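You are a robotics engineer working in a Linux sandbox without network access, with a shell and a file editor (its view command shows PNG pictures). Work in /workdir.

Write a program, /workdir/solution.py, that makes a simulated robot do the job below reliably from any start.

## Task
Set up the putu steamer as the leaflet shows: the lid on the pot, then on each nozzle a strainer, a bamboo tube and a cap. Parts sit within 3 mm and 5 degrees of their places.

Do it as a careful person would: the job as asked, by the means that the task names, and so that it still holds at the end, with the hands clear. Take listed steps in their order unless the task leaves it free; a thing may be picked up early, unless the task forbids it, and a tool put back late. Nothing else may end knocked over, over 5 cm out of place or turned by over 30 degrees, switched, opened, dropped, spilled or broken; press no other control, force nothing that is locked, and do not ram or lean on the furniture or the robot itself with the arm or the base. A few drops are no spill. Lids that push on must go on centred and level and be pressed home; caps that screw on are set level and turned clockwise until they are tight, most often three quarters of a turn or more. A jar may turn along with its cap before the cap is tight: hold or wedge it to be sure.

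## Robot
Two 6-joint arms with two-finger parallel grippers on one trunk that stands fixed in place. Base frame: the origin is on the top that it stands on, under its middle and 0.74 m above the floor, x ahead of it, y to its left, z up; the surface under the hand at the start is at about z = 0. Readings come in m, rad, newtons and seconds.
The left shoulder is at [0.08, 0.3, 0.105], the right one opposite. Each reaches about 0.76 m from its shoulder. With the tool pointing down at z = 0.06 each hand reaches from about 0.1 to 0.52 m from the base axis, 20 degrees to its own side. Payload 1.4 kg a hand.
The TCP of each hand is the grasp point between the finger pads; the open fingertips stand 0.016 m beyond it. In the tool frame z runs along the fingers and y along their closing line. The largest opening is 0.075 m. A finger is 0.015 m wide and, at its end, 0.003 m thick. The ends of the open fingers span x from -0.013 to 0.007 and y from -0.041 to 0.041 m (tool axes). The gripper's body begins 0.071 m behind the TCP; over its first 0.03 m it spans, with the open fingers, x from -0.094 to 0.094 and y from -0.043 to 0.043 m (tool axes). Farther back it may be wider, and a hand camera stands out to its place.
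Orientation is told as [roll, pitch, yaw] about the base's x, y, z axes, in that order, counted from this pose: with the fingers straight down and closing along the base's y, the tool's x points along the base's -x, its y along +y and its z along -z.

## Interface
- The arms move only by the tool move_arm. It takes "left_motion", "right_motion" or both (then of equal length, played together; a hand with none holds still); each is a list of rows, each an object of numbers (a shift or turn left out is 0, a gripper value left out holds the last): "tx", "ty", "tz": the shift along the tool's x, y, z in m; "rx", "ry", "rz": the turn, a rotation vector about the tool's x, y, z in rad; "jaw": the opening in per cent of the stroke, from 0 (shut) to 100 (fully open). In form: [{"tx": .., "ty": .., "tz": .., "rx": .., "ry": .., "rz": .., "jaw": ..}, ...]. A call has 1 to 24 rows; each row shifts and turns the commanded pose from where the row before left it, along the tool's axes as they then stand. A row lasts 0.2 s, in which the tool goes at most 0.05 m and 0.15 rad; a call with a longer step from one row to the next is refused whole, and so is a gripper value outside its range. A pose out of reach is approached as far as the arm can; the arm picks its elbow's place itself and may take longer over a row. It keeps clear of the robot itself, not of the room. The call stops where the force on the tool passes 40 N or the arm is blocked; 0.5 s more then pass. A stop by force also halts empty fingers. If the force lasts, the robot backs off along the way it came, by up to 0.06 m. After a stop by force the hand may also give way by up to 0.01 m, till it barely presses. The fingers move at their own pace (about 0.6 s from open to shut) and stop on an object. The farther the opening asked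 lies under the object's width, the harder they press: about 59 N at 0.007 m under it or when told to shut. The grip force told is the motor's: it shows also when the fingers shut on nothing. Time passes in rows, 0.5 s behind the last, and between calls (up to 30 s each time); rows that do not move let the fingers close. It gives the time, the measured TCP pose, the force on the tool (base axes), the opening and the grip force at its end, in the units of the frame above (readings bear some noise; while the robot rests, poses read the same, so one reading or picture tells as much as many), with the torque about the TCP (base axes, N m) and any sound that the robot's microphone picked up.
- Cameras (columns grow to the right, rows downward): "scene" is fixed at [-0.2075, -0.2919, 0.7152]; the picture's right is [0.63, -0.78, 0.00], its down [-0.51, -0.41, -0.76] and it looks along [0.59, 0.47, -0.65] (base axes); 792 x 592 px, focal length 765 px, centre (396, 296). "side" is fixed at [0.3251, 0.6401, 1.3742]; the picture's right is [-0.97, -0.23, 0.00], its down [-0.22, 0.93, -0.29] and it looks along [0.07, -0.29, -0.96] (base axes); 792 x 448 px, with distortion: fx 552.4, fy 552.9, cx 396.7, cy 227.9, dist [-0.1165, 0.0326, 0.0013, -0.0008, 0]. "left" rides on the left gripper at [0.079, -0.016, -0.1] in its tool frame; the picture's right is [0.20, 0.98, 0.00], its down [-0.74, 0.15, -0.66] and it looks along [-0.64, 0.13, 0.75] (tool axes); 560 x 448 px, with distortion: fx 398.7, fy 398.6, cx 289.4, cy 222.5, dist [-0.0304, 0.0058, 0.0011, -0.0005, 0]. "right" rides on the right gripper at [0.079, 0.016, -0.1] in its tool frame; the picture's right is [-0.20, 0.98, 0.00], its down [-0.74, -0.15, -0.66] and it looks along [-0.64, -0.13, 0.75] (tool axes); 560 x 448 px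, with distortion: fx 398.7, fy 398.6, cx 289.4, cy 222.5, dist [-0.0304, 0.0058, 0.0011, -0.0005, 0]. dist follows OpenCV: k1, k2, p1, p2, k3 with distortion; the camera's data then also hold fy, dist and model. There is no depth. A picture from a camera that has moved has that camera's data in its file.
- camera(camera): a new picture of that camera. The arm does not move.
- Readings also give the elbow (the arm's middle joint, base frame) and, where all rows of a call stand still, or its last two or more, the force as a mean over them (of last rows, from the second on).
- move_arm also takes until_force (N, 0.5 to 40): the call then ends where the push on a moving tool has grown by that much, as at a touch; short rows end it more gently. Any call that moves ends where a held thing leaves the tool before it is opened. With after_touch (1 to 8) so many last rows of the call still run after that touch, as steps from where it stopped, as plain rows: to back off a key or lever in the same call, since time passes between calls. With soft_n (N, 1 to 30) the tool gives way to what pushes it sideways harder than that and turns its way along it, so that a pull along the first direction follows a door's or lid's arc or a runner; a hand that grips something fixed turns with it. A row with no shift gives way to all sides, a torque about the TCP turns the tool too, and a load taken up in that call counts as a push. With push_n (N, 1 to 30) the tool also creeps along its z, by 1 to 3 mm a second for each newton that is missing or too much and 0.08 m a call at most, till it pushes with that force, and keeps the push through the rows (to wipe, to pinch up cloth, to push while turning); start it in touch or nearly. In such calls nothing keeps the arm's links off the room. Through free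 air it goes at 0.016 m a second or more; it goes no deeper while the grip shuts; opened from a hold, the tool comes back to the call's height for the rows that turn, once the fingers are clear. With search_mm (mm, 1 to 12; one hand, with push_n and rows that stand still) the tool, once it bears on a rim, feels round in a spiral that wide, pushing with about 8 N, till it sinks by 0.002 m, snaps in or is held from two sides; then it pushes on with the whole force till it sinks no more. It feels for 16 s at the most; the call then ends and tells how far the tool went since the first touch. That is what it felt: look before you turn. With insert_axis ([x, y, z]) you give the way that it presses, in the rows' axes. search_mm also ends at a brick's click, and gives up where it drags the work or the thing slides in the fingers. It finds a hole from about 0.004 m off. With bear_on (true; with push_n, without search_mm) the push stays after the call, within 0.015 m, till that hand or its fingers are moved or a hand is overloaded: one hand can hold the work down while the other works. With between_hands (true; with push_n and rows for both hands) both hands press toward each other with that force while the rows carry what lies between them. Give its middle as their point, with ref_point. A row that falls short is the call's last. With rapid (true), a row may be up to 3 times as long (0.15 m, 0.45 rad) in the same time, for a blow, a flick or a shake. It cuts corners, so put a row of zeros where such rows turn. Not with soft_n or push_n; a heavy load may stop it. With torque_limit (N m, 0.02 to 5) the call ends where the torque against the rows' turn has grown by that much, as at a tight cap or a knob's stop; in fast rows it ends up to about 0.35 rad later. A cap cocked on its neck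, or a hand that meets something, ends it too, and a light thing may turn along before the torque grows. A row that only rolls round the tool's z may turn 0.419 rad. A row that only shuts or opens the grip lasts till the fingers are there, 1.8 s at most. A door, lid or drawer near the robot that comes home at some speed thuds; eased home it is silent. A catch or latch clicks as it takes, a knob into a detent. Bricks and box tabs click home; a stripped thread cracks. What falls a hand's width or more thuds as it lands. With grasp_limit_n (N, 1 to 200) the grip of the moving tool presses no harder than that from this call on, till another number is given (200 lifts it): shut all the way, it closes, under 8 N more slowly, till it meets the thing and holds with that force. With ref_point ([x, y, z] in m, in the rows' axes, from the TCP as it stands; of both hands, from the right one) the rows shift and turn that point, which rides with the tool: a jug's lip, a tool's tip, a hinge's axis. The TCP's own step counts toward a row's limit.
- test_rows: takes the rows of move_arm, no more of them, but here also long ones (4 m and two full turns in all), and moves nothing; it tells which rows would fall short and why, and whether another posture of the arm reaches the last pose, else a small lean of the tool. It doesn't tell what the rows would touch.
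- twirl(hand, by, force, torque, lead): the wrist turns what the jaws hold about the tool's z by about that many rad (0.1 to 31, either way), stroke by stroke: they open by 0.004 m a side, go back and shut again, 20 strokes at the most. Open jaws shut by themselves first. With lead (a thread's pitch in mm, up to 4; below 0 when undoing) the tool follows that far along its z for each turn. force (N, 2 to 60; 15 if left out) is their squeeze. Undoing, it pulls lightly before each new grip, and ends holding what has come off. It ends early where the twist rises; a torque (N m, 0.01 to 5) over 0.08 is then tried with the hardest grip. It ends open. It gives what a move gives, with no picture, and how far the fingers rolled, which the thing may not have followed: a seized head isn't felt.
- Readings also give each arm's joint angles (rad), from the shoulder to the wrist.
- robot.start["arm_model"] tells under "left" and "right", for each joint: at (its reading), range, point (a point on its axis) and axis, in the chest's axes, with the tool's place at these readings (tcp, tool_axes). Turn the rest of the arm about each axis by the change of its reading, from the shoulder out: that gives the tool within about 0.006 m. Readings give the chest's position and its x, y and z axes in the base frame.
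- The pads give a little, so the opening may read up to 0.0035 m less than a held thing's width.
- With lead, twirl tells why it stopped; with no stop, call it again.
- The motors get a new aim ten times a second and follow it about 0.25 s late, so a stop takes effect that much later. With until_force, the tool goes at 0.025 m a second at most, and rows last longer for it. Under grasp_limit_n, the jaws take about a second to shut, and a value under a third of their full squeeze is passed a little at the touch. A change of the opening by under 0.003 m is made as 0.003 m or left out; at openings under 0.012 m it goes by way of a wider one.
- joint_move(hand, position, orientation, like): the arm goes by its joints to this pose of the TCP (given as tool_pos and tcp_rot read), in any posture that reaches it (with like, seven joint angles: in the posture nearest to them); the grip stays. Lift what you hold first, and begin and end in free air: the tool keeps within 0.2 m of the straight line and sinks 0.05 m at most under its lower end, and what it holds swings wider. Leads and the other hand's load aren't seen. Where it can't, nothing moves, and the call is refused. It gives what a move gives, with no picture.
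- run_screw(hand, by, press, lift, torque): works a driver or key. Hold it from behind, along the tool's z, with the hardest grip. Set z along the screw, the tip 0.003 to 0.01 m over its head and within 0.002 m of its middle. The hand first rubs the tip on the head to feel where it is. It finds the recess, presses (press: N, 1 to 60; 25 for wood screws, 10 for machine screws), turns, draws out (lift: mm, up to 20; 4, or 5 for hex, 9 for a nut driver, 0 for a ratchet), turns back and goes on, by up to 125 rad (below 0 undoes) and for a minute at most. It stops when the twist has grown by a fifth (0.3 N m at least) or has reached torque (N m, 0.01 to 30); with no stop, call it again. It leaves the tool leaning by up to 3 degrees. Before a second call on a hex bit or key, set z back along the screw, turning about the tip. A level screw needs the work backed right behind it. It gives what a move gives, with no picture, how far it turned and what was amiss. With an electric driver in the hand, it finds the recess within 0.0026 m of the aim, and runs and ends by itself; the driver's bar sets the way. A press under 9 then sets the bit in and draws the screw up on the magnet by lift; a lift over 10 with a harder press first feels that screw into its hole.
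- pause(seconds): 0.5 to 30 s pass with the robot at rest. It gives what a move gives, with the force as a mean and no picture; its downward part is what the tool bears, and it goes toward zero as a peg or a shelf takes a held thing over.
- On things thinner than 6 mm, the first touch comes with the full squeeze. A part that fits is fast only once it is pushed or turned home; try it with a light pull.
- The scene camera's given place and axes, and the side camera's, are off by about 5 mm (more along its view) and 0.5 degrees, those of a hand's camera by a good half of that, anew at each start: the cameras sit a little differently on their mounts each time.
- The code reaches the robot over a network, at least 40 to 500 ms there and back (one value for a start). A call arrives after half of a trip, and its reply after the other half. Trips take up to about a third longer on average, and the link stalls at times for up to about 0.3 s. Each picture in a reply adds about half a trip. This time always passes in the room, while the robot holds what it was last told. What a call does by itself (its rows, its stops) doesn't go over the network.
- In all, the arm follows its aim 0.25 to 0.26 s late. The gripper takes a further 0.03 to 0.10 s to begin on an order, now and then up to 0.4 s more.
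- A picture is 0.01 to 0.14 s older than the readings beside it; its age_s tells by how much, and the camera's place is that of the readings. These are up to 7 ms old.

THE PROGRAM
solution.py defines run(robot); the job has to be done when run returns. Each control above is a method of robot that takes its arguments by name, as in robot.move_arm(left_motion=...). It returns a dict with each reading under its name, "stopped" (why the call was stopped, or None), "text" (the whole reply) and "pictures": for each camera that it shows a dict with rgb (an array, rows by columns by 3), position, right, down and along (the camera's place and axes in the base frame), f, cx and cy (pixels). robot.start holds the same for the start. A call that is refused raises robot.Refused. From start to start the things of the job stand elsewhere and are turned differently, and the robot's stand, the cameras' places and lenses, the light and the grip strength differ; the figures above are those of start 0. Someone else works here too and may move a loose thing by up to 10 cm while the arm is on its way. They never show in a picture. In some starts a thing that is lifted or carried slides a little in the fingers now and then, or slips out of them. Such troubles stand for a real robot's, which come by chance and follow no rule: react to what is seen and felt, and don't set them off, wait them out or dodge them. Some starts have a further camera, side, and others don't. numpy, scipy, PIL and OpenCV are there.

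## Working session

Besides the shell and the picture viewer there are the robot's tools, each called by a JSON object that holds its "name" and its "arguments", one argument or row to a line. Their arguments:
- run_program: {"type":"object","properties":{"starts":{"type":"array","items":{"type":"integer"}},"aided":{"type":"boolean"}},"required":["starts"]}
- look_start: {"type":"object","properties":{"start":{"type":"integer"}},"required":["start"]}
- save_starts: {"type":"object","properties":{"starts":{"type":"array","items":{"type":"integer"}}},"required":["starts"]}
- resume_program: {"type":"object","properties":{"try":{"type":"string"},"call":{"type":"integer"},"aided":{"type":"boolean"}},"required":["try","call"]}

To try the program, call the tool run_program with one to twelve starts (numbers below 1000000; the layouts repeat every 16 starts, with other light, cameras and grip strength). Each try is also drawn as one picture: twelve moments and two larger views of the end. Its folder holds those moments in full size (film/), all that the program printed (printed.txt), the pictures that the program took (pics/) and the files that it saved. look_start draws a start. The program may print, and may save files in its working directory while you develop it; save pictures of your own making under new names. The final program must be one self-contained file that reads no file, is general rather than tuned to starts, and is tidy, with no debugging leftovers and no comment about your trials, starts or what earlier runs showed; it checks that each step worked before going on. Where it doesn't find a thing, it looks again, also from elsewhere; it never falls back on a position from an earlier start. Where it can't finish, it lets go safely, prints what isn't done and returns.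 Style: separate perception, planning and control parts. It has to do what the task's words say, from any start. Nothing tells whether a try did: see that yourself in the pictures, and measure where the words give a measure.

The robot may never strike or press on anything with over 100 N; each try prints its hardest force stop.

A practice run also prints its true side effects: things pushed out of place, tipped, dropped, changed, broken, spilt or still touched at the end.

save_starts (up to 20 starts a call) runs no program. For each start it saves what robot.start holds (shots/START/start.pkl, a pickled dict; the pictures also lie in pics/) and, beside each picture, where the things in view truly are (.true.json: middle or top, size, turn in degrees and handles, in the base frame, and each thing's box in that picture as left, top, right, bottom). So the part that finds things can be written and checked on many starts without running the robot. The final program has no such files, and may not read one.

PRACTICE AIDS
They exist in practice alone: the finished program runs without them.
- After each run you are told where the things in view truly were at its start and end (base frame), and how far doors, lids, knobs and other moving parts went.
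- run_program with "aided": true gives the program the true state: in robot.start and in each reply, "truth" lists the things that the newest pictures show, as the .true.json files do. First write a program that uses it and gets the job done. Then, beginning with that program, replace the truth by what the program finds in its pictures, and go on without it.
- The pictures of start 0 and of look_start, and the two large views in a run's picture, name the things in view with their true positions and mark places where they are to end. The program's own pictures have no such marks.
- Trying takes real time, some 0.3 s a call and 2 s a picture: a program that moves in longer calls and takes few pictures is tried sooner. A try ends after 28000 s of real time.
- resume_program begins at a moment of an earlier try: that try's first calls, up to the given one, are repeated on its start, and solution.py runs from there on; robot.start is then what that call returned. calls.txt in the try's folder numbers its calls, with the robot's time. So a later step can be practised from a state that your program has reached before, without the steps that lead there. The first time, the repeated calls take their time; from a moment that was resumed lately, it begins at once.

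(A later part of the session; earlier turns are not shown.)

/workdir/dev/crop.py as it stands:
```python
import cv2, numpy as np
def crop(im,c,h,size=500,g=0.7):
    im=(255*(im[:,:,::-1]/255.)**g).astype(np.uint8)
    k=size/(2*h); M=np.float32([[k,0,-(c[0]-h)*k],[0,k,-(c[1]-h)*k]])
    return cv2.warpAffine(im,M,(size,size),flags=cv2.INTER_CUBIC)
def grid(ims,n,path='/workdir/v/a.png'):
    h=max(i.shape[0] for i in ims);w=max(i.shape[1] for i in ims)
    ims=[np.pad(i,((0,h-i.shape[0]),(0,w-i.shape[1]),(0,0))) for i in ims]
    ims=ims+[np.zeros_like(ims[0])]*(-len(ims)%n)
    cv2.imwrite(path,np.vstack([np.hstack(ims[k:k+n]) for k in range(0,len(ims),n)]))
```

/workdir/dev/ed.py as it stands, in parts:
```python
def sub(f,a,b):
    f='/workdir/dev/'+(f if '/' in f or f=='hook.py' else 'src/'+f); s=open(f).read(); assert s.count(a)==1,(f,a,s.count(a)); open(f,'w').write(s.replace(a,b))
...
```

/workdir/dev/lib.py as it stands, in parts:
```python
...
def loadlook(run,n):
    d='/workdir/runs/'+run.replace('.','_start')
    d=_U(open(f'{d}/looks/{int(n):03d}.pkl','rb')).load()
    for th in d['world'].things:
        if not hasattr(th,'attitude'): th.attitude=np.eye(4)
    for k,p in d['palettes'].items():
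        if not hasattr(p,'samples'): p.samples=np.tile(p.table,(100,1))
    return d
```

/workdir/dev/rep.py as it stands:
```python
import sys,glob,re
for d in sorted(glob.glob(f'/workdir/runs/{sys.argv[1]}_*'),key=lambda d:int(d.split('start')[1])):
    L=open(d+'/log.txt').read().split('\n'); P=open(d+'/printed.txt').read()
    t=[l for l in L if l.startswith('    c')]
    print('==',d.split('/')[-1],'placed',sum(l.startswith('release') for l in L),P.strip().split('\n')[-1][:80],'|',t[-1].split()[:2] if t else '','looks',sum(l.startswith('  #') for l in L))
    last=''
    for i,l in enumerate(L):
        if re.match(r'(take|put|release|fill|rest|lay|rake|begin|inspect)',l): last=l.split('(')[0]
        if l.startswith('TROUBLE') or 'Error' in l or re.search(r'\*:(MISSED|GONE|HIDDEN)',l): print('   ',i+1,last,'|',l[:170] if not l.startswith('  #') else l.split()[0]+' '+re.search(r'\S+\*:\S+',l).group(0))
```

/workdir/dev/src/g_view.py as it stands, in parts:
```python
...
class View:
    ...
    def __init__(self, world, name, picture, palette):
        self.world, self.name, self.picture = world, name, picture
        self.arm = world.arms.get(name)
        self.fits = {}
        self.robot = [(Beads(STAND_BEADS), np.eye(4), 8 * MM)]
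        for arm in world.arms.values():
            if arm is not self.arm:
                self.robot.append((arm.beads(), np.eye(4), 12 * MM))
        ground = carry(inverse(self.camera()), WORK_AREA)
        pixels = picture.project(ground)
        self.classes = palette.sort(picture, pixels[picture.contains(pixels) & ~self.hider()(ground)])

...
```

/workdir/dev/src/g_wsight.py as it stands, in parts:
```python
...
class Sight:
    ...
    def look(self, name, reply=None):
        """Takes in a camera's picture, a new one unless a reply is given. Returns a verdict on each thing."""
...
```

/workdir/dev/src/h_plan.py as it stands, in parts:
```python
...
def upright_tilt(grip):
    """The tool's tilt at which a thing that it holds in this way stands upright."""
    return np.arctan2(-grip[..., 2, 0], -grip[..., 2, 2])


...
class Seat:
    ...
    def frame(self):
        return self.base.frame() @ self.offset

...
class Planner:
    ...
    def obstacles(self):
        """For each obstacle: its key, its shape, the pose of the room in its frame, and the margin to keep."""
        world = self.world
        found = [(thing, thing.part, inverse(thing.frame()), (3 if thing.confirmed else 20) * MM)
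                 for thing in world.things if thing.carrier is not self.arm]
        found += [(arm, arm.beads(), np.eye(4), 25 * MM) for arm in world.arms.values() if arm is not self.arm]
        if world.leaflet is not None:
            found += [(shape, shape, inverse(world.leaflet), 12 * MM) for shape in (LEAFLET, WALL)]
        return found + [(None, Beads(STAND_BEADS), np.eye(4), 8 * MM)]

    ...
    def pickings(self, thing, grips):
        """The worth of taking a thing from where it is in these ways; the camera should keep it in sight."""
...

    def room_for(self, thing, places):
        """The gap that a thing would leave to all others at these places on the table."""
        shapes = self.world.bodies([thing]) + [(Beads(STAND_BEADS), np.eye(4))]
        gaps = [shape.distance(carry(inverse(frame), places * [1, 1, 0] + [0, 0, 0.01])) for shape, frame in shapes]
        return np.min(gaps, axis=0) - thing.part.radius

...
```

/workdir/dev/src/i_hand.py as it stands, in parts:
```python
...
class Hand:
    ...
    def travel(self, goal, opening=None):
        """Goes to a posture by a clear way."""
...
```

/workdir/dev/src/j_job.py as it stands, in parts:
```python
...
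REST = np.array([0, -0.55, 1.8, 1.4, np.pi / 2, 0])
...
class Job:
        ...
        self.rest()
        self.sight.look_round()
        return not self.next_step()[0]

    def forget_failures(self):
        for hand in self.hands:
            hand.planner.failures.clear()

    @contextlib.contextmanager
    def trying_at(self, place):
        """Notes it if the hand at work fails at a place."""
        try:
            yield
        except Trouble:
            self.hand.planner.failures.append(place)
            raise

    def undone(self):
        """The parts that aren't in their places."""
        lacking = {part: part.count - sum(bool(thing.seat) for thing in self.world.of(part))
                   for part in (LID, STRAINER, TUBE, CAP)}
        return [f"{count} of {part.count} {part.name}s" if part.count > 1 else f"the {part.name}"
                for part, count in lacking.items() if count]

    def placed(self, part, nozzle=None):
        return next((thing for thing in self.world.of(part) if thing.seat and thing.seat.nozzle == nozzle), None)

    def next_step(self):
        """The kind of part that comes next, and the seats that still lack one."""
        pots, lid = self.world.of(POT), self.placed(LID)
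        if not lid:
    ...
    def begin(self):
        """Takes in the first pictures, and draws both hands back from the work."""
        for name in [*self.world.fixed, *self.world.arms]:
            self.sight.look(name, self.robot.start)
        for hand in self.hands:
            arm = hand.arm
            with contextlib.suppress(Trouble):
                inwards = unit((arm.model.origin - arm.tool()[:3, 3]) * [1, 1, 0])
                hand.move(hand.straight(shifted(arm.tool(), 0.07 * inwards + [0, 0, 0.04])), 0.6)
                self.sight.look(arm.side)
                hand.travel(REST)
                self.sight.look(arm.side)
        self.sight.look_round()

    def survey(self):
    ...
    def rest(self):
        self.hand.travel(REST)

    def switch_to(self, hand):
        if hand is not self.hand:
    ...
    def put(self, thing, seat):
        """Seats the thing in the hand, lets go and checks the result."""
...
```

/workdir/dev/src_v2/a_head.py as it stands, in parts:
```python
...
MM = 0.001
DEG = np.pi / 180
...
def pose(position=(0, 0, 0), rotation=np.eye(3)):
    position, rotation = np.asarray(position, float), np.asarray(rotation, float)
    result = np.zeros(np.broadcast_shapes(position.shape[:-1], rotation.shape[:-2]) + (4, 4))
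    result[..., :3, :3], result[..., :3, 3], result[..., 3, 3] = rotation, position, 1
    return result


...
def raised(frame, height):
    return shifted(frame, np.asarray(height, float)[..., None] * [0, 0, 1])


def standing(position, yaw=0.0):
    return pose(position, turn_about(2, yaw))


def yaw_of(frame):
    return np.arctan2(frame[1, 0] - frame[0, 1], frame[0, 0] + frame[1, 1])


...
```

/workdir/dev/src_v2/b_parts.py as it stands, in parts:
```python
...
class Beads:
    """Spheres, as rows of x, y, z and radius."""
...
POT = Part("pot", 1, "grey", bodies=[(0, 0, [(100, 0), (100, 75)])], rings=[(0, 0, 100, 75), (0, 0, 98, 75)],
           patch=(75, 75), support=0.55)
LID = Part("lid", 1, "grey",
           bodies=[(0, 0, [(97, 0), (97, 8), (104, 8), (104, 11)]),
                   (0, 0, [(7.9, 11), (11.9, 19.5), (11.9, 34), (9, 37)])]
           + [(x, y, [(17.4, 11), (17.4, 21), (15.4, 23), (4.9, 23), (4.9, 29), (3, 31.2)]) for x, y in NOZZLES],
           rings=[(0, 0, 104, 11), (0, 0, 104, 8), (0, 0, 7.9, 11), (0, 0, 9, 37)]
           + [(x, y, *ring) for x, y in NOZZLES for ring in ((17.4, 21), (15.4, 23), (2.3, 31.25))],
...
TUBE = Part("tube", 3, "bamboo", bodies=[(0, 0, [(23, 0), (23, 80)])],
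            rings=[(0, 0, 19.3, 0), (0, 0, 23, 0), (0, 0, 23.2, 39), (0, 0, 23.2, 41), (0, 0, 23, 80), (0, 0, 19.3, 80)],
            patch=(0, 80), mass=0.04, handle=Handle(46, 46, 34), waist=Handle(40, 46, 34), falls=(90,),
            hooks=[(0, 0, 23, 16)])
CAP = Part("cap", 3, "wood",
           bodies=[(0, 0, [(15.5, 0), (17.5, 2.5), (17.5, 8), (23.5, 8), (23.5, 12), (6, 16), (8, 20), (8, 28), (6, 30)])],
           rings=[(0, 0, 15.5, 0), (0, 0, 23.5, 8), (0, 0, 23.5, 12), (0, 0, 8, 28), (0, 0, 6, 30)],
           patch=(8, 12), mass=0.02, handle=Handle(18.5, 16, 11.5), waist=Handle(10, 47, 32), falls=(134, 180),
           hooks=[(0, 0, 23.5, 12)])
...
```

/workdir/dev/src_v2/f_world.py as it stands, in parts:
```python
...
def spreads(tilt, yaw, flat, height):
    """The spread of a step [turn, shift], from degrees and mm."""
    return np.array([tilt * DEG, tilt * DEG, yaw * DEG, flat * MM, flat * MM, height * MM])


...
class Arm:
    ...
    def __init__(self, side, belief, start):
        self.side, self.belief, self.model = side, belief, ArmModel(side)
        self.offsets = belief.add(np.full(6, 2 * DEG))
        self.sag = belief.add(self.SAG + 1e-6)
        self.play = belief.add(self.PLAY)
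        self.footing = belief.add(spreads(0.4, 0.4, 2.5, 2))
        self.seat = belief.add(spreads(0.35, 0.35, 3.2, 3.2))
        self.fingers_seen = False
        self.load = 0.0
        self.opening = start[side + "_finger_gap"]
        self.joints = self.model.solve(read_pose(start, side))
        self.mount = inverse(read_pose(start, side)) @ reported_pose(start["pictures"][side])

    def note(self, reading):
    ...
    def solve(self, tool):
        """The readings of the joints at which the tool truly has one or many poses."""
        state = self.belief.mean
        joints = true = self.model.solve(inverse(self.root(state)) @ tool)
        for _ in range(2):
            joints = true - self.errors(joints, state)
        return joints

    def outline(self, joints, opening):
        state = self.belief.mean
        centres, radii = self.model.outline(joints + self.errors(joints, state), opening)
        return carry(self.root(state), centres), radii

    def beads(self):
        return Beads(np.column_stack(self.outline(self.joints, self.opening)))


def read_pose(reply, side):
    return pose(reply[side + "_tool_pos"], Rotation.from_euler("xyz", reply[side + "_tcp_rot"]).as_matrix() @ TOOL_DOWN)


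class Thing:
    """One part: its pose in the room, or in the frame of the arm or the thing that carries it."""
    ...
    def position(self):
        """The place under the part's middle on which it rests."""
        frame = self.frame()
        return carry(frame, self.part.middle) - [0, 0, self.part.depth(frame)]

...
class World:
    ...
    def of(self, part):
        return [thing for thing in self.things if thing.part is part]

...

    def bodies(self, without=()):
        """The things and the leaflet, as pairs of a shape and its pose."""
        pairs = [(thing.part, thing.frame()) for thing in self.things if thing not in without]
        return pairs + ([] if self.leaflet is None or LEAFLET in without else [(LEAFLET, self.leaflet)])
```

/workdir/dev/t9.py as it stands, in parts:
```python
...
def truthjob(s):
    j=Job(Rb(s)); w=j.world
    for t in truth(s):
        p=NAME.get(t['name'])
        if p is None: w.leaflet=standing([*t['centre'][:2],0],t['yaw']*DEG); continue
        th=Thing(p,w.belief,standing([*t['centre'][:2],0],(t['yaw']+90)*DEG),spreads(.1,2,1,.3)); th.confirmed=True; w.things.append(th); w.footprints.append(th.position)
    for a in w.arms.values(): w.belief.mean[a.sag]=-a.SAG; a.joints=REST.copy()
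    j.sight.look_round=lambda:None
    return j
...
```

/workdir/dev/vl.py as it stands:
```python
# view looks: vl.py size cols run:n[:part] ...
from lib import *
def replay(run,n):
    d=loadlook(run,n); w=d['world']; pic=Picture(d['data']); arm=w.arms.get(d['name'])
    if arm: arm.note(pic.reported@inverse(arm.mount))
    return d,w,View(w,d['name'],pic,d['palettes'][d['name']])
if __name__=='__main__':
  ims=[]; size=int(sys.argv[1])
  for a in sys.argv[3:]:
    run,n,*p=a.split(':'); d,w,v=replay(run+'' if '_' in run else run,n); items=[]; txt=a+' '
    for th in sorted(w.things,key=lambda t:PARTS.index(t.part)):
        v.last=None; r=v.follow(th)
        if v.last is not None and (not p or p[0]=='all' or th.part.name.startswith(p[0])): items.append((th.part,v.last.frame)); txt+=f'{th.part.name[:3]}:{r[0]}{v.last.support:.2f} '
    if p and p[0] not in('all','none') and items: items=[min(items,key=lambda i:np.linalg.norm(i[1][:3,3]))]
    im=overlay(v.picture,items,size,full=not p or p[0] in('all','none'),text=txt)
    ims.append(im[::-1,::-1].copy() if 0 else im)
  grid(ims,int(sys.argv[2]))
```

{"name": "run_program", "arguments": {
  "starts": [21,74,73,65],
  "aided": true
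}}

```text
start 21: the program ran to its end; ended at 967 s after 384 calls; force stops 0; side effects: none; picture: runs/016_start21/film.png
truly, at the start (base frame, m): putu pot middle [0.351, 0.244, 0.038], turned -132.0 degrees; nozzle lid middle [0.612, 0.324, 0.019], turned -134.0 degrees; brass strainer middle [0.226, 0.143, 0.007], turned 107.0 degrees; bamboo tube middle [0.385, -0.032, 0.04], turned -141.0 degrees; wooden cap middle [0.207, -0.127, 0.015], turned -19.0 degrees; brass strainer middle [0.437, 0.454, 0.007], turned 78.0 degrees; bamboo tube middle [0.234, 0.007, 0.04], turned 134.0 degrees; wooden cap middle [0.16, 0.27, 0.015], turned -89.0 degrees; brass strainer middle [0.498, 0.512, 0.007], turned 160.0 degrees; bamboo tube middle [0.513, 0.106, 0.04], turned -158.0 degrees; wooden cap middle [0.128, 0.027, 0.015], turned 154.0 degrees; steamer leaflet middle [0.576, -0.097, 0.133], turned -146.0 degrees
truly, at the end (base frame, m): putu pot middle [0.351, 0.244, 0.038], turned -132.0 degrees; nozzle lid middle [0.351, 0.244, 0.086], turned -150.0 degrees; brass strainer middle [0.289, 0.244, 0.097], turned -157.0 degrees; bamboo tube middle [0.29, 0.244, 0.118], turned -104.0 degrees; wooden cap middle [0.384, 0.191, 0.165], turned 29.0 degrees; bamboo tube middle [0.381, 0.298, 0.118], turned -166.0 degrees; wooden cap middle [0.155, 0.267, 0.015], turned 9.0 degrees; bamboo tube middle [0.383, 0.191, 0.118], turned -159.0 degrees; wooden cap middle [0.382, 0.299, 0.165], turned -134.0 degrees; steamer leaflet middle [0.571, -0.093, 0.133], turned -148.0 degrees
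Setback: the left arm finds no clear way
Setback: the left arm finds no clear way
Setback: the left arm finds no clear way
Setback: no cap can be reached
Setback: the left arm finds no clear way
Setback: the left arm finds no clear way
Setback: the left arm finds no clear way
Setback: no cap can be reached
Setback: the left arm finds no clear way
Setback: the left arm finds no clear way
Not in place: 1 of 3 caps.

start 74: the program ran to its end; ended at 822 s after 377 calls; force stops 0; side effects: none; picture: runs/016_start74/film.png
truly, at the start (base frame, m): putu pot middle [0.394, 0.001, 0.038], turned 179.0 degrees; nozzle lid middle [0.664, -0.042, 0.019], turned 174.0 degrees; brass strainer middle [0.201, -0.08, 0.007], turned 50.0 degrees; bamboo tube middle [0.189, -0.174, 0.04], turned 168.0 degrees; wooden cap middle [0.327, 0.201, 0.015], turned 47.0 degrees; brass strainer middle [0.634, 0.126, 0.007], turned -12.0 degrees; bamboo tube middle [0.125, -0.003, 0.04], turned 143.0 degrees; wooden cap middle [0.417, -0.158, 0.015], turned 142.0 degrees; brass strainer middle [0.506, 0.143, 0.007], turned 107.0 degrees; bamboo tube middle [0.186, 0.172, 0.04], turned 3.0 degrees; wooden cap middle [0.219, -0.001, 0.015], turned 1.0 degrees; steamer leaflet middle [0.444, -0.347, 0.133], turned -172.0 degrees
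truly, at the end (base frame, m): putu pot middle [0.395, 0.0, 0.038], turned 179.0 degrees; nozzle lid middle [0.396, 0.001, 0.086], turned 174.0 degrees; bamboo tube middle [0.452, 0.026, 0.118], turned -156.0 degrees; wooden cap middle [0.347, 0.037, 0.165], turned 23.0 degrees; brass strainer middle [0.453, 0.026, 0.097], turned -35.0 degrees; bamboo tube middle [0.39, -0.061, 0.118], turned 168.0 degrees; wooden cap middle [0.542, -0.11, 0.015], turned 132.0 degrees; bamboo tube middle [0.346, 0.037, 0.118], turned -32.0 degrees; wooden cap middle [0.391, -0.061, 0.165], turned 13.0 degrees; steamer leaflet middle [0.444, -0.347, 0.133], turned -172.0 degrees
Setback: no cap can be reached
Setback: no cap can be reached
Setback: no cap can be reached
Setback: no cap can be reached
Setback: no cap can be reached
Setback: no cap can be reached
Setback: no cap can be reached
Setback: no cap can be reached
Setback: no cap can be reached
Setback: no cap can be reached
Not in place: 1 of 3 caps.

start 73: the program ran to its end; ended at 510 s after 298 calls; force stops 0; side effects: none; picture: runs/016_start73/film.png
truly, at the start (base frame, m): putu pot middle [0.274, 0.24, 0.038], turned -27.0 degrees; nozzle lid middle [0.662, 0.334, 0.019], turned -126.0 degrees; brass strainer middle [0.381, 0.379, 0.007], turned 23.0 degrees; bamboo tube middle [0.564, 0.177, 0.04], turned 138.0 degrees; wooden cap middle [0.46, 0.407, 0.015], turned -68.0 degrees; brass strainer middle [0.625, 0.572, 0.007], turned 115.0 degrees; bamboo tube middle [0.342, -0.029, 0.04], turned 72.0 degrees; wooden cap middle [0.197, 0.062, 0.015], turned -115.0 degrees; brass strainer middle [0.486, 0.564, 0.007], turned -80.0 degrees; bamboo tube middle [0.296, -0.091, 0.04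], turned -71.0 degrees; wooden cap middle [0.162, -0.137, 0.015], turned 166.0 degrees; steamer leaflet middle [0.589, -0.117, 0.133], turned -127.0 degrees
truly, at the end (base frame, m): putu pot middle [0.274, 0.24, 0.038], turned -27.0 degrees; nozzle lid middle [0.274, 0.24, 0.086], turned -174.0 degrees; bamboo tube middle [0.325, 0.276, 0.118], turned 137.0 degrees; wooden cap middle [0.218, 0.264, 0.165], turned -68.0 degrees; bamboo tube middle [0.28, 0.178, 0.118], turned 132.0 degrees; wooden cap middle [0.325, 0.277, 0.165], turned -67.0 degrees; bamboo tube middle [0.218, 0.265, 0.118], turned -11.0 degrees; wooden cap middle [0.281, 0.178, 0.165], turned -145.0 degrees; steamer leaflet middle [0.589, -0.117, 0.133], turned -127.0 degrees
The steamer is set up.

start 65: the program ran to its end; ended at 878 s after 500 calls; force stops 0; side effects: none; picture: runs/016_start65/film.png
truly, at the start (base frame, m): putu pot middle [0.4, 0.193, 0.038], turned -8.0 degrees; nozzle lid middle [0.729, -0.06, 0.019], turned 170.0 degrees; brass strainer middle [0.453, -0.147, 0.007], turned 133.0 degrees; bamboo tube middle [0.155, -0.041, 0.04], turned -170.0 degrees; wooden cap middle [0.192, 0.042, 0.015], turned -8.0 degrees; brass strainer middle [0.593, 0.167, 0.007], turned 57.0 degrees; bamboo tube middle [0.252, -0.049, 0.04], turned -72.0 degrees; wooden cap middle [0.202, 0.2, 0.015], turned -86.0 degrees; brass strainer middle [0.758, 0.181, 0.007], turned 173.0 degrees; bamboo tube middle [0.391, -0.014, 0.04], turned -118.0 degrees; wooden cap middle [0.073, 0.09, 0.015], turned -134.0 degrees; steamer leaflet middle [0.473, -0.346, 0.133], turned -170.0 degrees
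truly, at the end (base frame, m): putu pot middle [0.4, 0.193, 0.038], turned -8.0 degrees; nozzle lid middle [0.402, 0.193, 0.086], turned -151.0 degrees; bamboo tube middle [0.434, 0.246, 0.118], turned -110.0 degrees; wooden cap middle [0.434, 0.139, 0.165], turned 28.0 degrees; bamboo tube middle [0.433, 0.139, 0.118], turned -36.0 degrees; wooden cap middle [0.34, 0.193, 0.165], turned 10.0 degrees; bamboo tube middle [0.34, 0.193, 0.118], turned -94.0 degrees; wooden cap middle [0.435, 0.246, 0.165], turned -25.0 degrees; steamer leaflet middle [0.473, -0.346, 0.133], turned -170.0 degrees
Setback: the planned grip on the lid doesn't fit any more
Setback: the strainer doesn't go into its seat
The steamer is set up.
```

```bash
cd /workdir/dev; python rep.py 016 | cut -c1-200; grep -n -E '^(take|put|lay|rake|relay|set_down|TROUBLE)' ../runs/016_start21/log.txt | tail -32 | cut -c1-120;  grep -n -E '^(take|put|lay|rake|relay|set_down|TROUBLE)' ../runs/016_start74/log.txt | sed -n 15,32p | cut -c1-120
```

```text
== 016_start21 placed 9 Not in place: 1 of 3 caps. | ['c384', '967s'] looks 164
    351 put cap[0.152 0.269 0.024] seat2  | TROUBLE the left arm finds no clear way
    375 take cap[0.155 0.269 0.000]  | TROUBLE the left arm finds no clear way
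    385 take cap[0.155 0.270 0.000]  | TROUBLE the left arm finds no clear way
    387 take cap[0.155 0.270 0.000]  | TROUBLE a pose is out of the left arm's reach
    395 fill cap  | TROUBLE no cap can be reached
    397 fill cap  | TROUBLE a pose is out of the left arm's reach
    422 put cap[0.154 0.270 0.023] seat2  | TROUBLE the left arm finds no clear way
    427 lay cap[0.152 0.269 0.035] spot[0.15 0.27 0.00]L0  | TROUBLE the left arm finds no clear way
    447 take cap[0.155 0.269 0.000]  | TROUBLE the left arm finds no clear way
    457 take cap[0.154 0.269 0.000]  | TROUBLE the left arm finds no clear way
    459 take cap[0.154 0.269 0.000]  | TROUBLE a pose is out of the left arm's reach
    467 fill cap  | TROUBLE no cap can be reached
    469 fill cap  | TROUBLE a pose is out of the left arm's reach
    493 put cap[0.153 0.269 0.023] seat2  | TROUBLE the left arm finds no clear way
    498 lay cap[0.151 0.269 0.036] spot[0.15 0.27 0.00]L0  | TROUBLE the left arm finds no clear way
    502 lay cap[0.150 0.268 0.049] spot[0.15 0.27 0.00]L0  | TROUBLE the left arm finds no clear way
    506 lay cap[0.149 0.267 0.062] spot[0.15 0.27 0.00]L0  | TROUBLE the left arm finds no clear way
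    520 rake cap[0.149 0.268 0.000]  | TROUBLE the left arm finds no clear way
    522 rake cap[0.149 0.268 0.000]  | TROUBLE a pose is out of the left arm's reach
== 016_start65 placed 10 The steamer is set up. | ['c498', '878s'] looks 193
    71 take lid[0.712 -0.044 -0.000]  | TROUBLE the planned grip on the lid doesn't fit any more
    337 put strainer[0.712 0.198 0.016] seat1  | #110 str*:MISSED0.71x44[-10
    346 put strainer[0.712 0.198 0.016] seat1  | #112 str*:MISSED0.45[-5
    350 put strainer[0.712 0.198 0.016] seat1  | #113 str*:MISSED0.47[13
    388 put strainer[0.712 0.198 0.016] seat1  | TROUBLE the strainer doesn't go into its seat
    392 put strainer[0.712 0.198 0.016] seat1  | TROUBLE there is no place to set the strainer down
    395 put strainer[0.712 0.198 0.016] seat1  | TROUBLE there is no place to set the strainer down
    398 put strainer[0.712 0.198 0.016] seat1  | TROUBLE there is no place to set the strainer down
    399 put strainer[0.712 0.198 0.016] seat1  | TROUBLE a pose is out of the left arm's reach
== 016_start73 placed 10 The steamer is set up. | ['c296', '510s'] looks 117
== 016_start74 placed 9 Not in place: 1 of 3 caps. | ['c377', '822s'] looks 180
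    355 fill cap  | TROUBLE no cap can be reached
    427 fill cap  | TROUBLE no cap can be reached
    437 fill cap  | TROUBLE no cap can be reached
    439 fill cap  | TROUBLE a pose is out of the right arm's reach
    447 fill cap  | TROUBLE no cap can be reached
    449 fill cap  | TROUBLE a pose is out of the right arm's reach
    457 fill cap  | TROUBLE no cap can be reached
    459 fill cap  | TROUBLE a pose is out of the right arm's reach
    467 fill cap  | TROUBLE no cap can be reached
    469 fill cap  | TROUBLE a pose is out of the right arm's reach
    477 fill cap  | TROUBLE no cap can be reached
    479 fill cap  | TROUBLE a pose is out of the right arm's reach
    487 fill cap  | TROUBLE no cap can be reached
    489 fill cap  | TROUBLE a pose is out of the right arm's reach
    497 fill cap  | TROUBLE no cap can be reached
    499 fill cap  | TROUBLE a pose is out of the right arm's reach
    507 fill cap  | TROUBLE no cap can be reached
    509 fill cap  | TROUBLE a pose is out of the right arm's reach
404:take cap[0.155 0.270 0.001] (cpu 152)
421:put cap[0.154 0.270 0.023] seat2 (cpu 155)
422:TROUBLE the left arm finds no clear way
425:set_down cap[0.152 0.269 0.035] (cpu 163)
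426:lay cap[0.152 0.269 0.035] spot[0.15 0.27 0.00]L0 (cpu 164)
427:TROUBLE the left arm finds no clear way
429:set_down cap[0.152 0.269 0.047] (cpu 175)
430:lay cap[0.152 0.269 0.047] spot[0.15 0.27 0.00]L0 (cpu 175)
446:take cap[0.155 0.269 0.000] (cpu 181)
447:TROUBLE the left arm finds no clear way
456:take cap[0.154 0.269 0.000] (cpu 195)
457:TROUBLE the left arm finds no clear way
459:TROUBLE a pose is out of the left arm's reach
466:relay_plan (cpu 199)
467:TROUBLE no cap can be reached
469:TROUBLE a pose is out of the left arm's reach
476:take cap[0.154 0.269 0.000] (cpu 219)
492:put cap[0.153 0.269 0.023] seat2 (cpu 227)
493:TROUBLE the left arm finds no clear way
496:set_down cap[0.151 0.269 0.036] (cpu 237)
497:lay cap[0.151 0.269 0.036] spot[0.15 0.27 0.00]L0 (cpu 237)
498:TROUBLE the left arm finds no clear way
500:set_down cap[0.150 0.268 0.049] (cpu 248)
501:lay cap[0.150 0.268 0.049] spot[0.15 0.27 0.00]L0 (cpu 248)
502:TROUBLE the left arm finds no clear way
504:set_down cap[0.149 0.267 0.062] (cpu 260)
505:lay cap[0.149 0.267 0.062] spot[0.15 0.27 0.00]L0 (cpu 260)
506:TROUBLE the left arm finds no clear way
517:relay_plan (cpu 275)
518:rake cap[0.149 0.268 0.000] (cpu 292)
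520:TROUBLE the left arm finds no clear way
522:TROUBLE a pose is out of the left arm's reach
281:take cap[0.221 0.002 -0.000] (cpu 65)
293:put cap[0.220 0.004 0.020] seat2 (cpu 66)
314:take cap[0.327 0.206 -0.000] (cpu 69)
326:put cap[0.327 0.208 0.022] seat1 (cpu 70)
354:relay_plan (cpu 74)
355:TROUBLE no cap can be reached
363:relay_plan (cpu 104)
372:take cap[0.420 -0.153 -0.000] (cpu 109)
386:lay cap[0.419 -0.152 0.020] spot[0.58 -0.06 0.00]L0 (cpu 117)
401:relay_plan (cpu 121)
402:rake cap[0.583 -0.066 -0.000] (cpu 136)
426:relay_plan (cpu 161)
427:TROUBLE no cap can be reached
436:relay_plan (cpu 186)
437:TROUBLE no cap can be reached
439:TROUBLE a pose is out of the right arm's reach
446:relay_plan (cpu 208)
447:TROUBLE no cap can be reached
```

View /workdir/runs/016_start21/film.png

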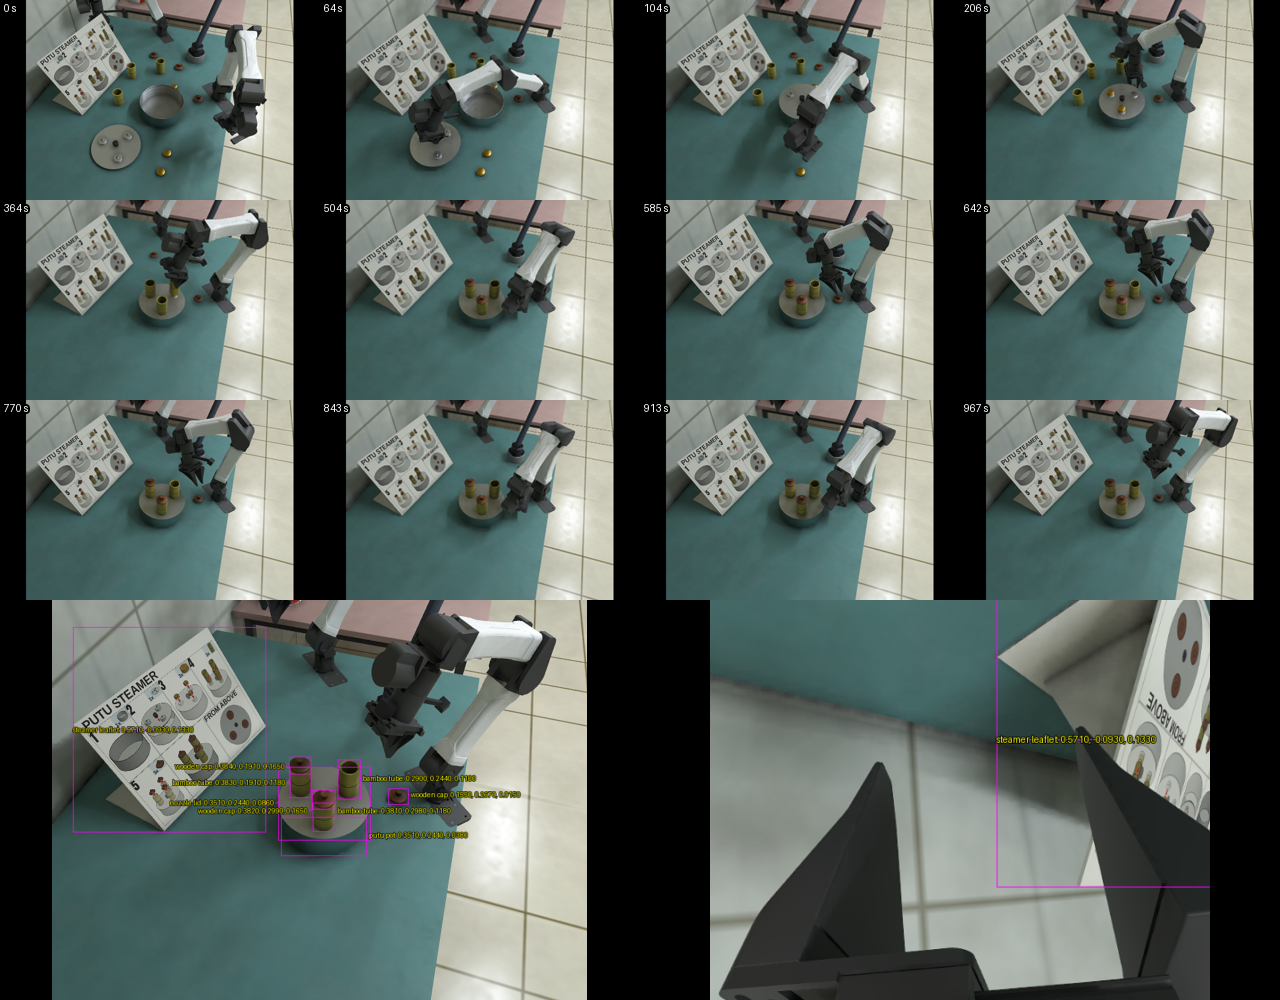

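```bash
cd /workdir/dev; grep -E '^(take|put|lay|rake|relay|set_down|TROUBLE|rest)' ../runs/016_start74/log.txt | sed -n 1,24p | cut -c1-70; cat > /tmp/q7.py <<'E'
import sys; sys.path.insert(0,'/workdir/dev')
from lib import *
run=sys.argv[1]; last=None
for f in sorted(glob.glob('/workdir/runs/'+run.replace('.','_start')+'/looks/*.pkl')):
    n=int(f[-7:-4]); L=loadlook(run,n)
    p=[t for t in L['truth'] if 'leaflet' in t['name']]
    if p:
        c=np.array(p[0]['centre'])
        if last is None or np.linalg.norm(c-last)>.001:
            lf=L['world'].leaflet; print(n,L['name'],np.round(c,3),p[0].get('yaw'),None if lf is None else (lf[:3,3].round(3),round(yaw_of(lf)/DEG,1)))
        last=c
lf=L['world'].leaflet; print('end',lf[:3,3].round(3),round(yaw_of(lf)/DEG,1),L['merit'])
E
python /tmp/q7.py 016.21; python /tmp/q7.py 014.21; python /tmp/q7.py 016.74
```

```text
take lid[0.667 -0.037 -0.000] (cpu 17)
put lid[0.665 -0.037 0.024] seatNone (cpu 19)
take strainer[0.507 0.147 0.000] (cpu 31)
put strainer[0.508 0.147 0.021] seat2 (cpu 32)
take strainer[0.635 0.131 0.000] (cpu 36)
put strainer[0.637 0.132 0.026] seat0 (cpu 38)
take strainer[0.203 -0.078 0.000] (cpu 41)
put strainer[0.201 -0.077 0.020] seat1 (cpu 43)
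take tube[0.127 -0.001 -0.000] (cpu 47)
put tube[0.127 0.002 0.020] seat2 (cpu 48)
take tube[0.191 -0.172 -0.000] (cpu 52)
put tube[0.193 -0.171 0.019] seat0 (cpu 53)
take tube[0.187 0.175 -0.000] (cpu 59)
put tube[0.186 0.177 0.021] seat1 (cpu 60)
take cap[0.221 0.002 -0.000] (cpu 65)
put cap[0.220 0.004 0.020] seat2 (cpu 66)
take cap[0.327 0.206 -0.000] (cpu 69)
put cap[0.327 0.208 0.022] seat1 (cpu 70)
relay_plan (cpu 74)
TROUBLE no cap can be reached
relay_plan (cpu 104)
rest (cpu 105)
take cap[0.420 -0.153 -0.000] (cpu 109)
lay cap[0.419 -0.152 0.020] spot[0.58 -0.06 0.00]L0 (cpu 117)
1 scene [ 0.576 -0.097  0.133] -146.0 None
7 right [ 0.571 -0.093  0.133] -148.0 (array([ 0.569, -0.097,  0.   ]), np.float64(-146.2))
end [ 0.563 -0.089  0.   ] -147.7 0.8350046415466214
1 scene [ 0.576 -0.097  0.133] -146.0 None
7 right [ 0.571 -0.093  0.133] -148.0 (array([ 0.569, -0.097,  0.   ]), np.float64(-146.2))
end [ 0.563 -0.089  0.   ] -147.7 0.8349957904233025
1 scene [ 0.444 -0.347  0.133] -172.0 None
end [ 0.435 -0.333  0.   ] -172.1 0.70451883936225
```

```bash
cd /workdir/dev; python vl.py 780 2 016.74:9:none 016.74:170:none
```

```text
(no output)
```

View /workdir/v/a.png

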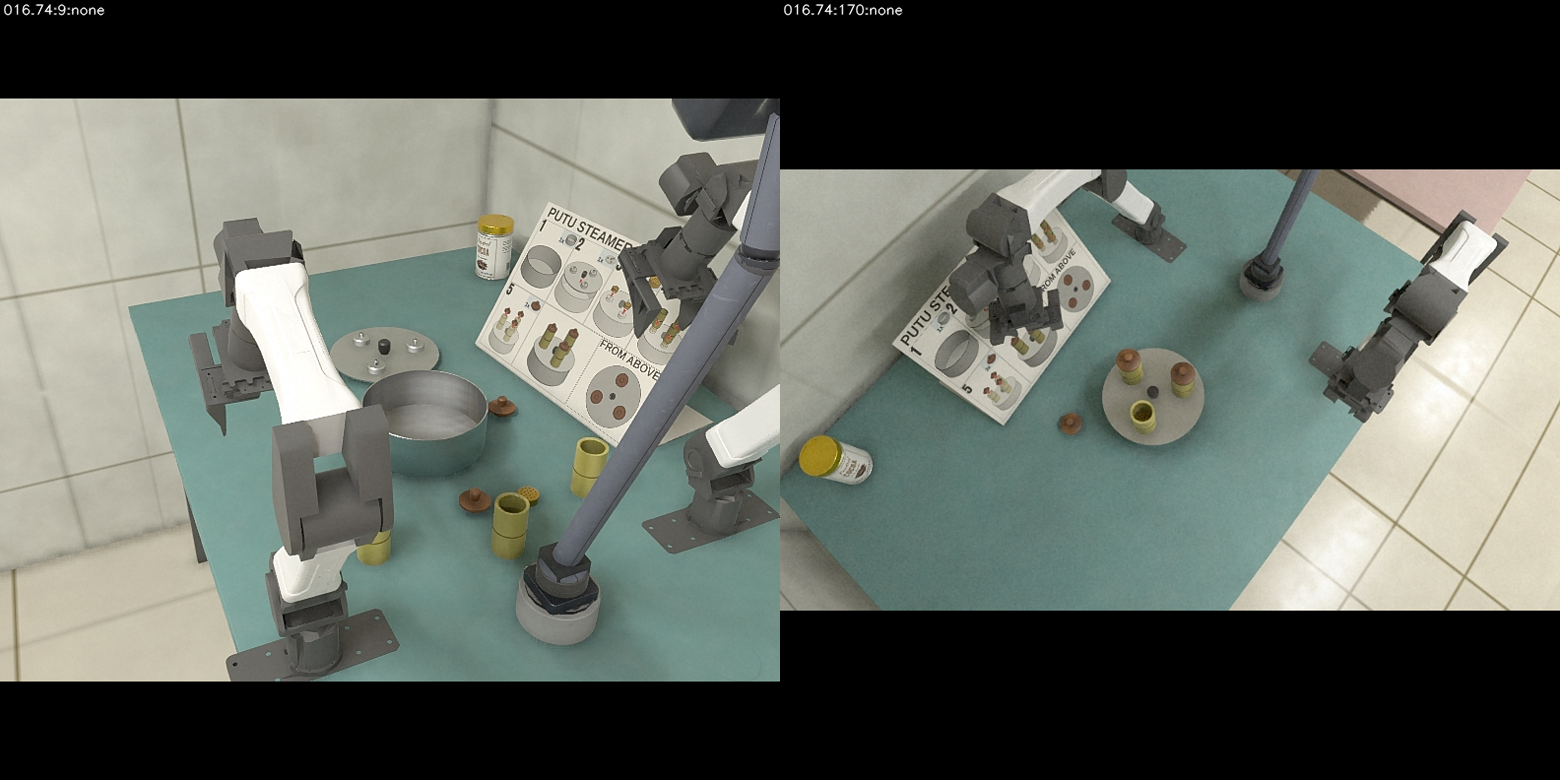

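```bash
cd /workdir/dev; cat > /tmp/e2.py <<'E'
import sys; sys.path.insert(0,'/workdir/dev')
from ed import *
sub('f_world.py','''    def bodies(self, without=()):''','''    @contextlib.contextmanager
    def built_up(self, thing):
        """Lets there be nothing for a while but the finished steamer and one loose thing."""
        things, lid = self.things, self.of(LID)[0]
        towers = [Thing(part, self.belief, lid.frame() @ pose(MM * np.array([x, y, height])), np.zeros(6), self.scratch)
                  for x, y in NOZZLES for part, height in ((TUBE, 11), (CAP, 83))]
        for tower in towers:
            tower.confirmed = True
        self.things = [*self.of(POT), lid, *towers, thing]
        try:
            yield
        finally:
            self.things = things

    def bodies(self, without=()):''')
sub('f_world.py','''        self.joints = self.model.solve(read_pose(start, side))
''','''        self.joints = self.model.solve(read_pose(start, side))
        self.parked = self.joints  # where it waits while the other arm works
''')
sub('f_world.py','''    def beads(self):
        return Beads(np.column_stack(self.outline(self.joints, self.opening)))''','''    def beads(self, joints):
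        return Beads(np.column_stack(self.outline(joints, self.opening)))''')
sub('g_view.py','arm.beads(), np.eye(4), 12','arm.beads(arm.joints), np.eye(4), 12')
sub('h_plan.py','arm.beads(), np.eye(4), 25','arm.beads(arm.parked), np.eye(4), 25')
sub('j_job.py','''                hand.travel(REST)
                self.sight.look(arm.side)
''','''                hand.travel(REST)
                self.sight.look(arm.side)
            arm.parked = arm.joints
''')
sub('j_job.py','''        self.hand.travel(REST)
''','''        self.hand.travel(REST)
        self.hand.arm.parked = self.hand.arm.joints
''')
sub('h_plan.py','''    def room_for(self, thing, places):''','''    def ease(self, thing):
        """How well a standing thing could be taken once the steamer is built up, in a grip that suits its top."""
        grips = self.grips(thing)
        with self.world.built_up(thing):
            return self.pickings(thing, grips[np.abs(upright_tilt(grips) - 30 * DEG) < 7 * DEG]).max()

    def room_for(self, thing, places):''')
sub('./t9.py','a.joints=REST.copy()','a.joints=a.parked=REST.copy()')
sub('./lib.py',"    for k,p in d['palettes']","    for a in d['world'].arms.values():\n        if not hasattr(a,'parked'): a.parked=REST\n    for k,p in d['palettes']")
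E
python /tmp/e2.py; cat > /tmp/q8.py <<'E'
import sys; sys.path.insert(0,'/workdir/dev')
from t9 import *
for s in range(16):
    j=truthjob(s); w=j.world; lid=w.of(LID)[0]; pot=w.of(POT)[0]; out=[]; t0=time.time()
    for th in w.of(TUBE)+w.of(CAP):
        e=[]
        for yaw in (0,40,80):
            lid.put(raised(standing(pot.position,yaw*DEG),.067),spreads(1,1,1,1)); e.append(j.hands[0].planner.ease(th))
        out.append(f'{th.part.name[0]}{min(e):.1f}/{max(e):.1f}'+(f'@{th.position[:2].round(2)}' if min(e)<2.8 else ''))
    print(s,pot.position[:2].round(2),*out,f'{(time.time()-t0)/18:.2f}s')
E
python /tmp/q8.py
```

```text
0 [0.37 0.12] t3.1/3.2 t2.7/2.8@[ 0.46 -0.02] t3.3/3.4 c3.1/3.1 c3.4/3.4 c3.4/3.4 0.08s
1 [0.4  0.19] t3.4/3.4 t3.4/3.4 t3.0/3.2 c3.4/3.4 c3.2/3.2 c3.3/3.3 0.08s
2 [0.41 0.2 ] t2.9/3.1 t3.2/3.3 t3.1/3.2 c3.2/3.2 c3.3/3.3 c3.3/3.3 0.06s
3 [0.46 0.29] t3.4/3.4 t3.3/3.3 t3.0/3.2 c3.4/3.4 c3.2/3.2 c3.4/3.4 0.07s
4 [0.36 0.32] t3.4/3.4 t2.6/2.8@[0.48 0.2 ] t3.4/3.4 c3.4/3.4 c3.4/3.4 c3.4/3.4 0.08s
5 [0.35 0.24] t3.4/3.4 t3.4/3.4 t3.0/3.2 c3.4/3.4 c-1.0/-1.0@[0.16 0.27] c3.4/3.4 0.06s
6 [0.35 0.33] t3.4/3.4 t3.4/3.4 t3.2/3.3 c3.3/3.3 c-1.0/-1.0@[0.16 0.36] c3.3/3.3 0.07s
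7 [0.38 0.31] t3.4/3.4 t3.1/3.3 t2.8/3.0 c3.4/3.4 c3.4/3.4 c3.4/3.4 0.11s
8 [0.39 0.24] t3.4/3.4 t2.5/2.8@[0.53 0.15] t3.3/3.3 c3.4/3.4 c3.4/3.4 c3.3/3.4 0.07s
9 [0.27 0.24] t3.4/3.4 t3.4/3.4 t3.4/3.4 c3.4/3.4 c3.4/3.4 c3.4/3.4 0.07s
10 [0.39 0.  ] t3.3/3.3 t3.4/3.4 t3.3/3.3 c3.4/3.4 c-1.0/-1.0@[ 0.42 -0.16] c3.4/3.4 0.06s
11 [0.34 0.13] t2.9/3.0 t2.8/3.1 t2.7/2.8@[ 0.42 -0.03] c3.4/3.4 c3.3/3.3 c3.4/3.4 0.07s
12 [0.41 0.27] t3.0/3.2 t1.8/1.8@[0.17 0.24] t3.4/3.4 c3.1/3.2 c3.3/3.3 c3.4/3.4 0.07s
13 [0.39 0.16] t3.3/3.4 t3.3/3.4 t3.2/3.2 c3.4/3.4 c2.9/2.9 c3.4/3.4 0.10s
14 [0.38 0.19] t3.4/3.4 t3.2/3.3 t2.6/2.8@[0.5  0.07] c3.4/3.4 c3.4/3.4 c3.4/3.4 0.10s
15 [0.29 0.34] t3.4/3.4 t2.8/3.0@[0.35 0.17] t3.4/3.4 c3.2/3.3 c3.4/3.4 c2.6/2.7@[0.15 0.19] 0.10s
```

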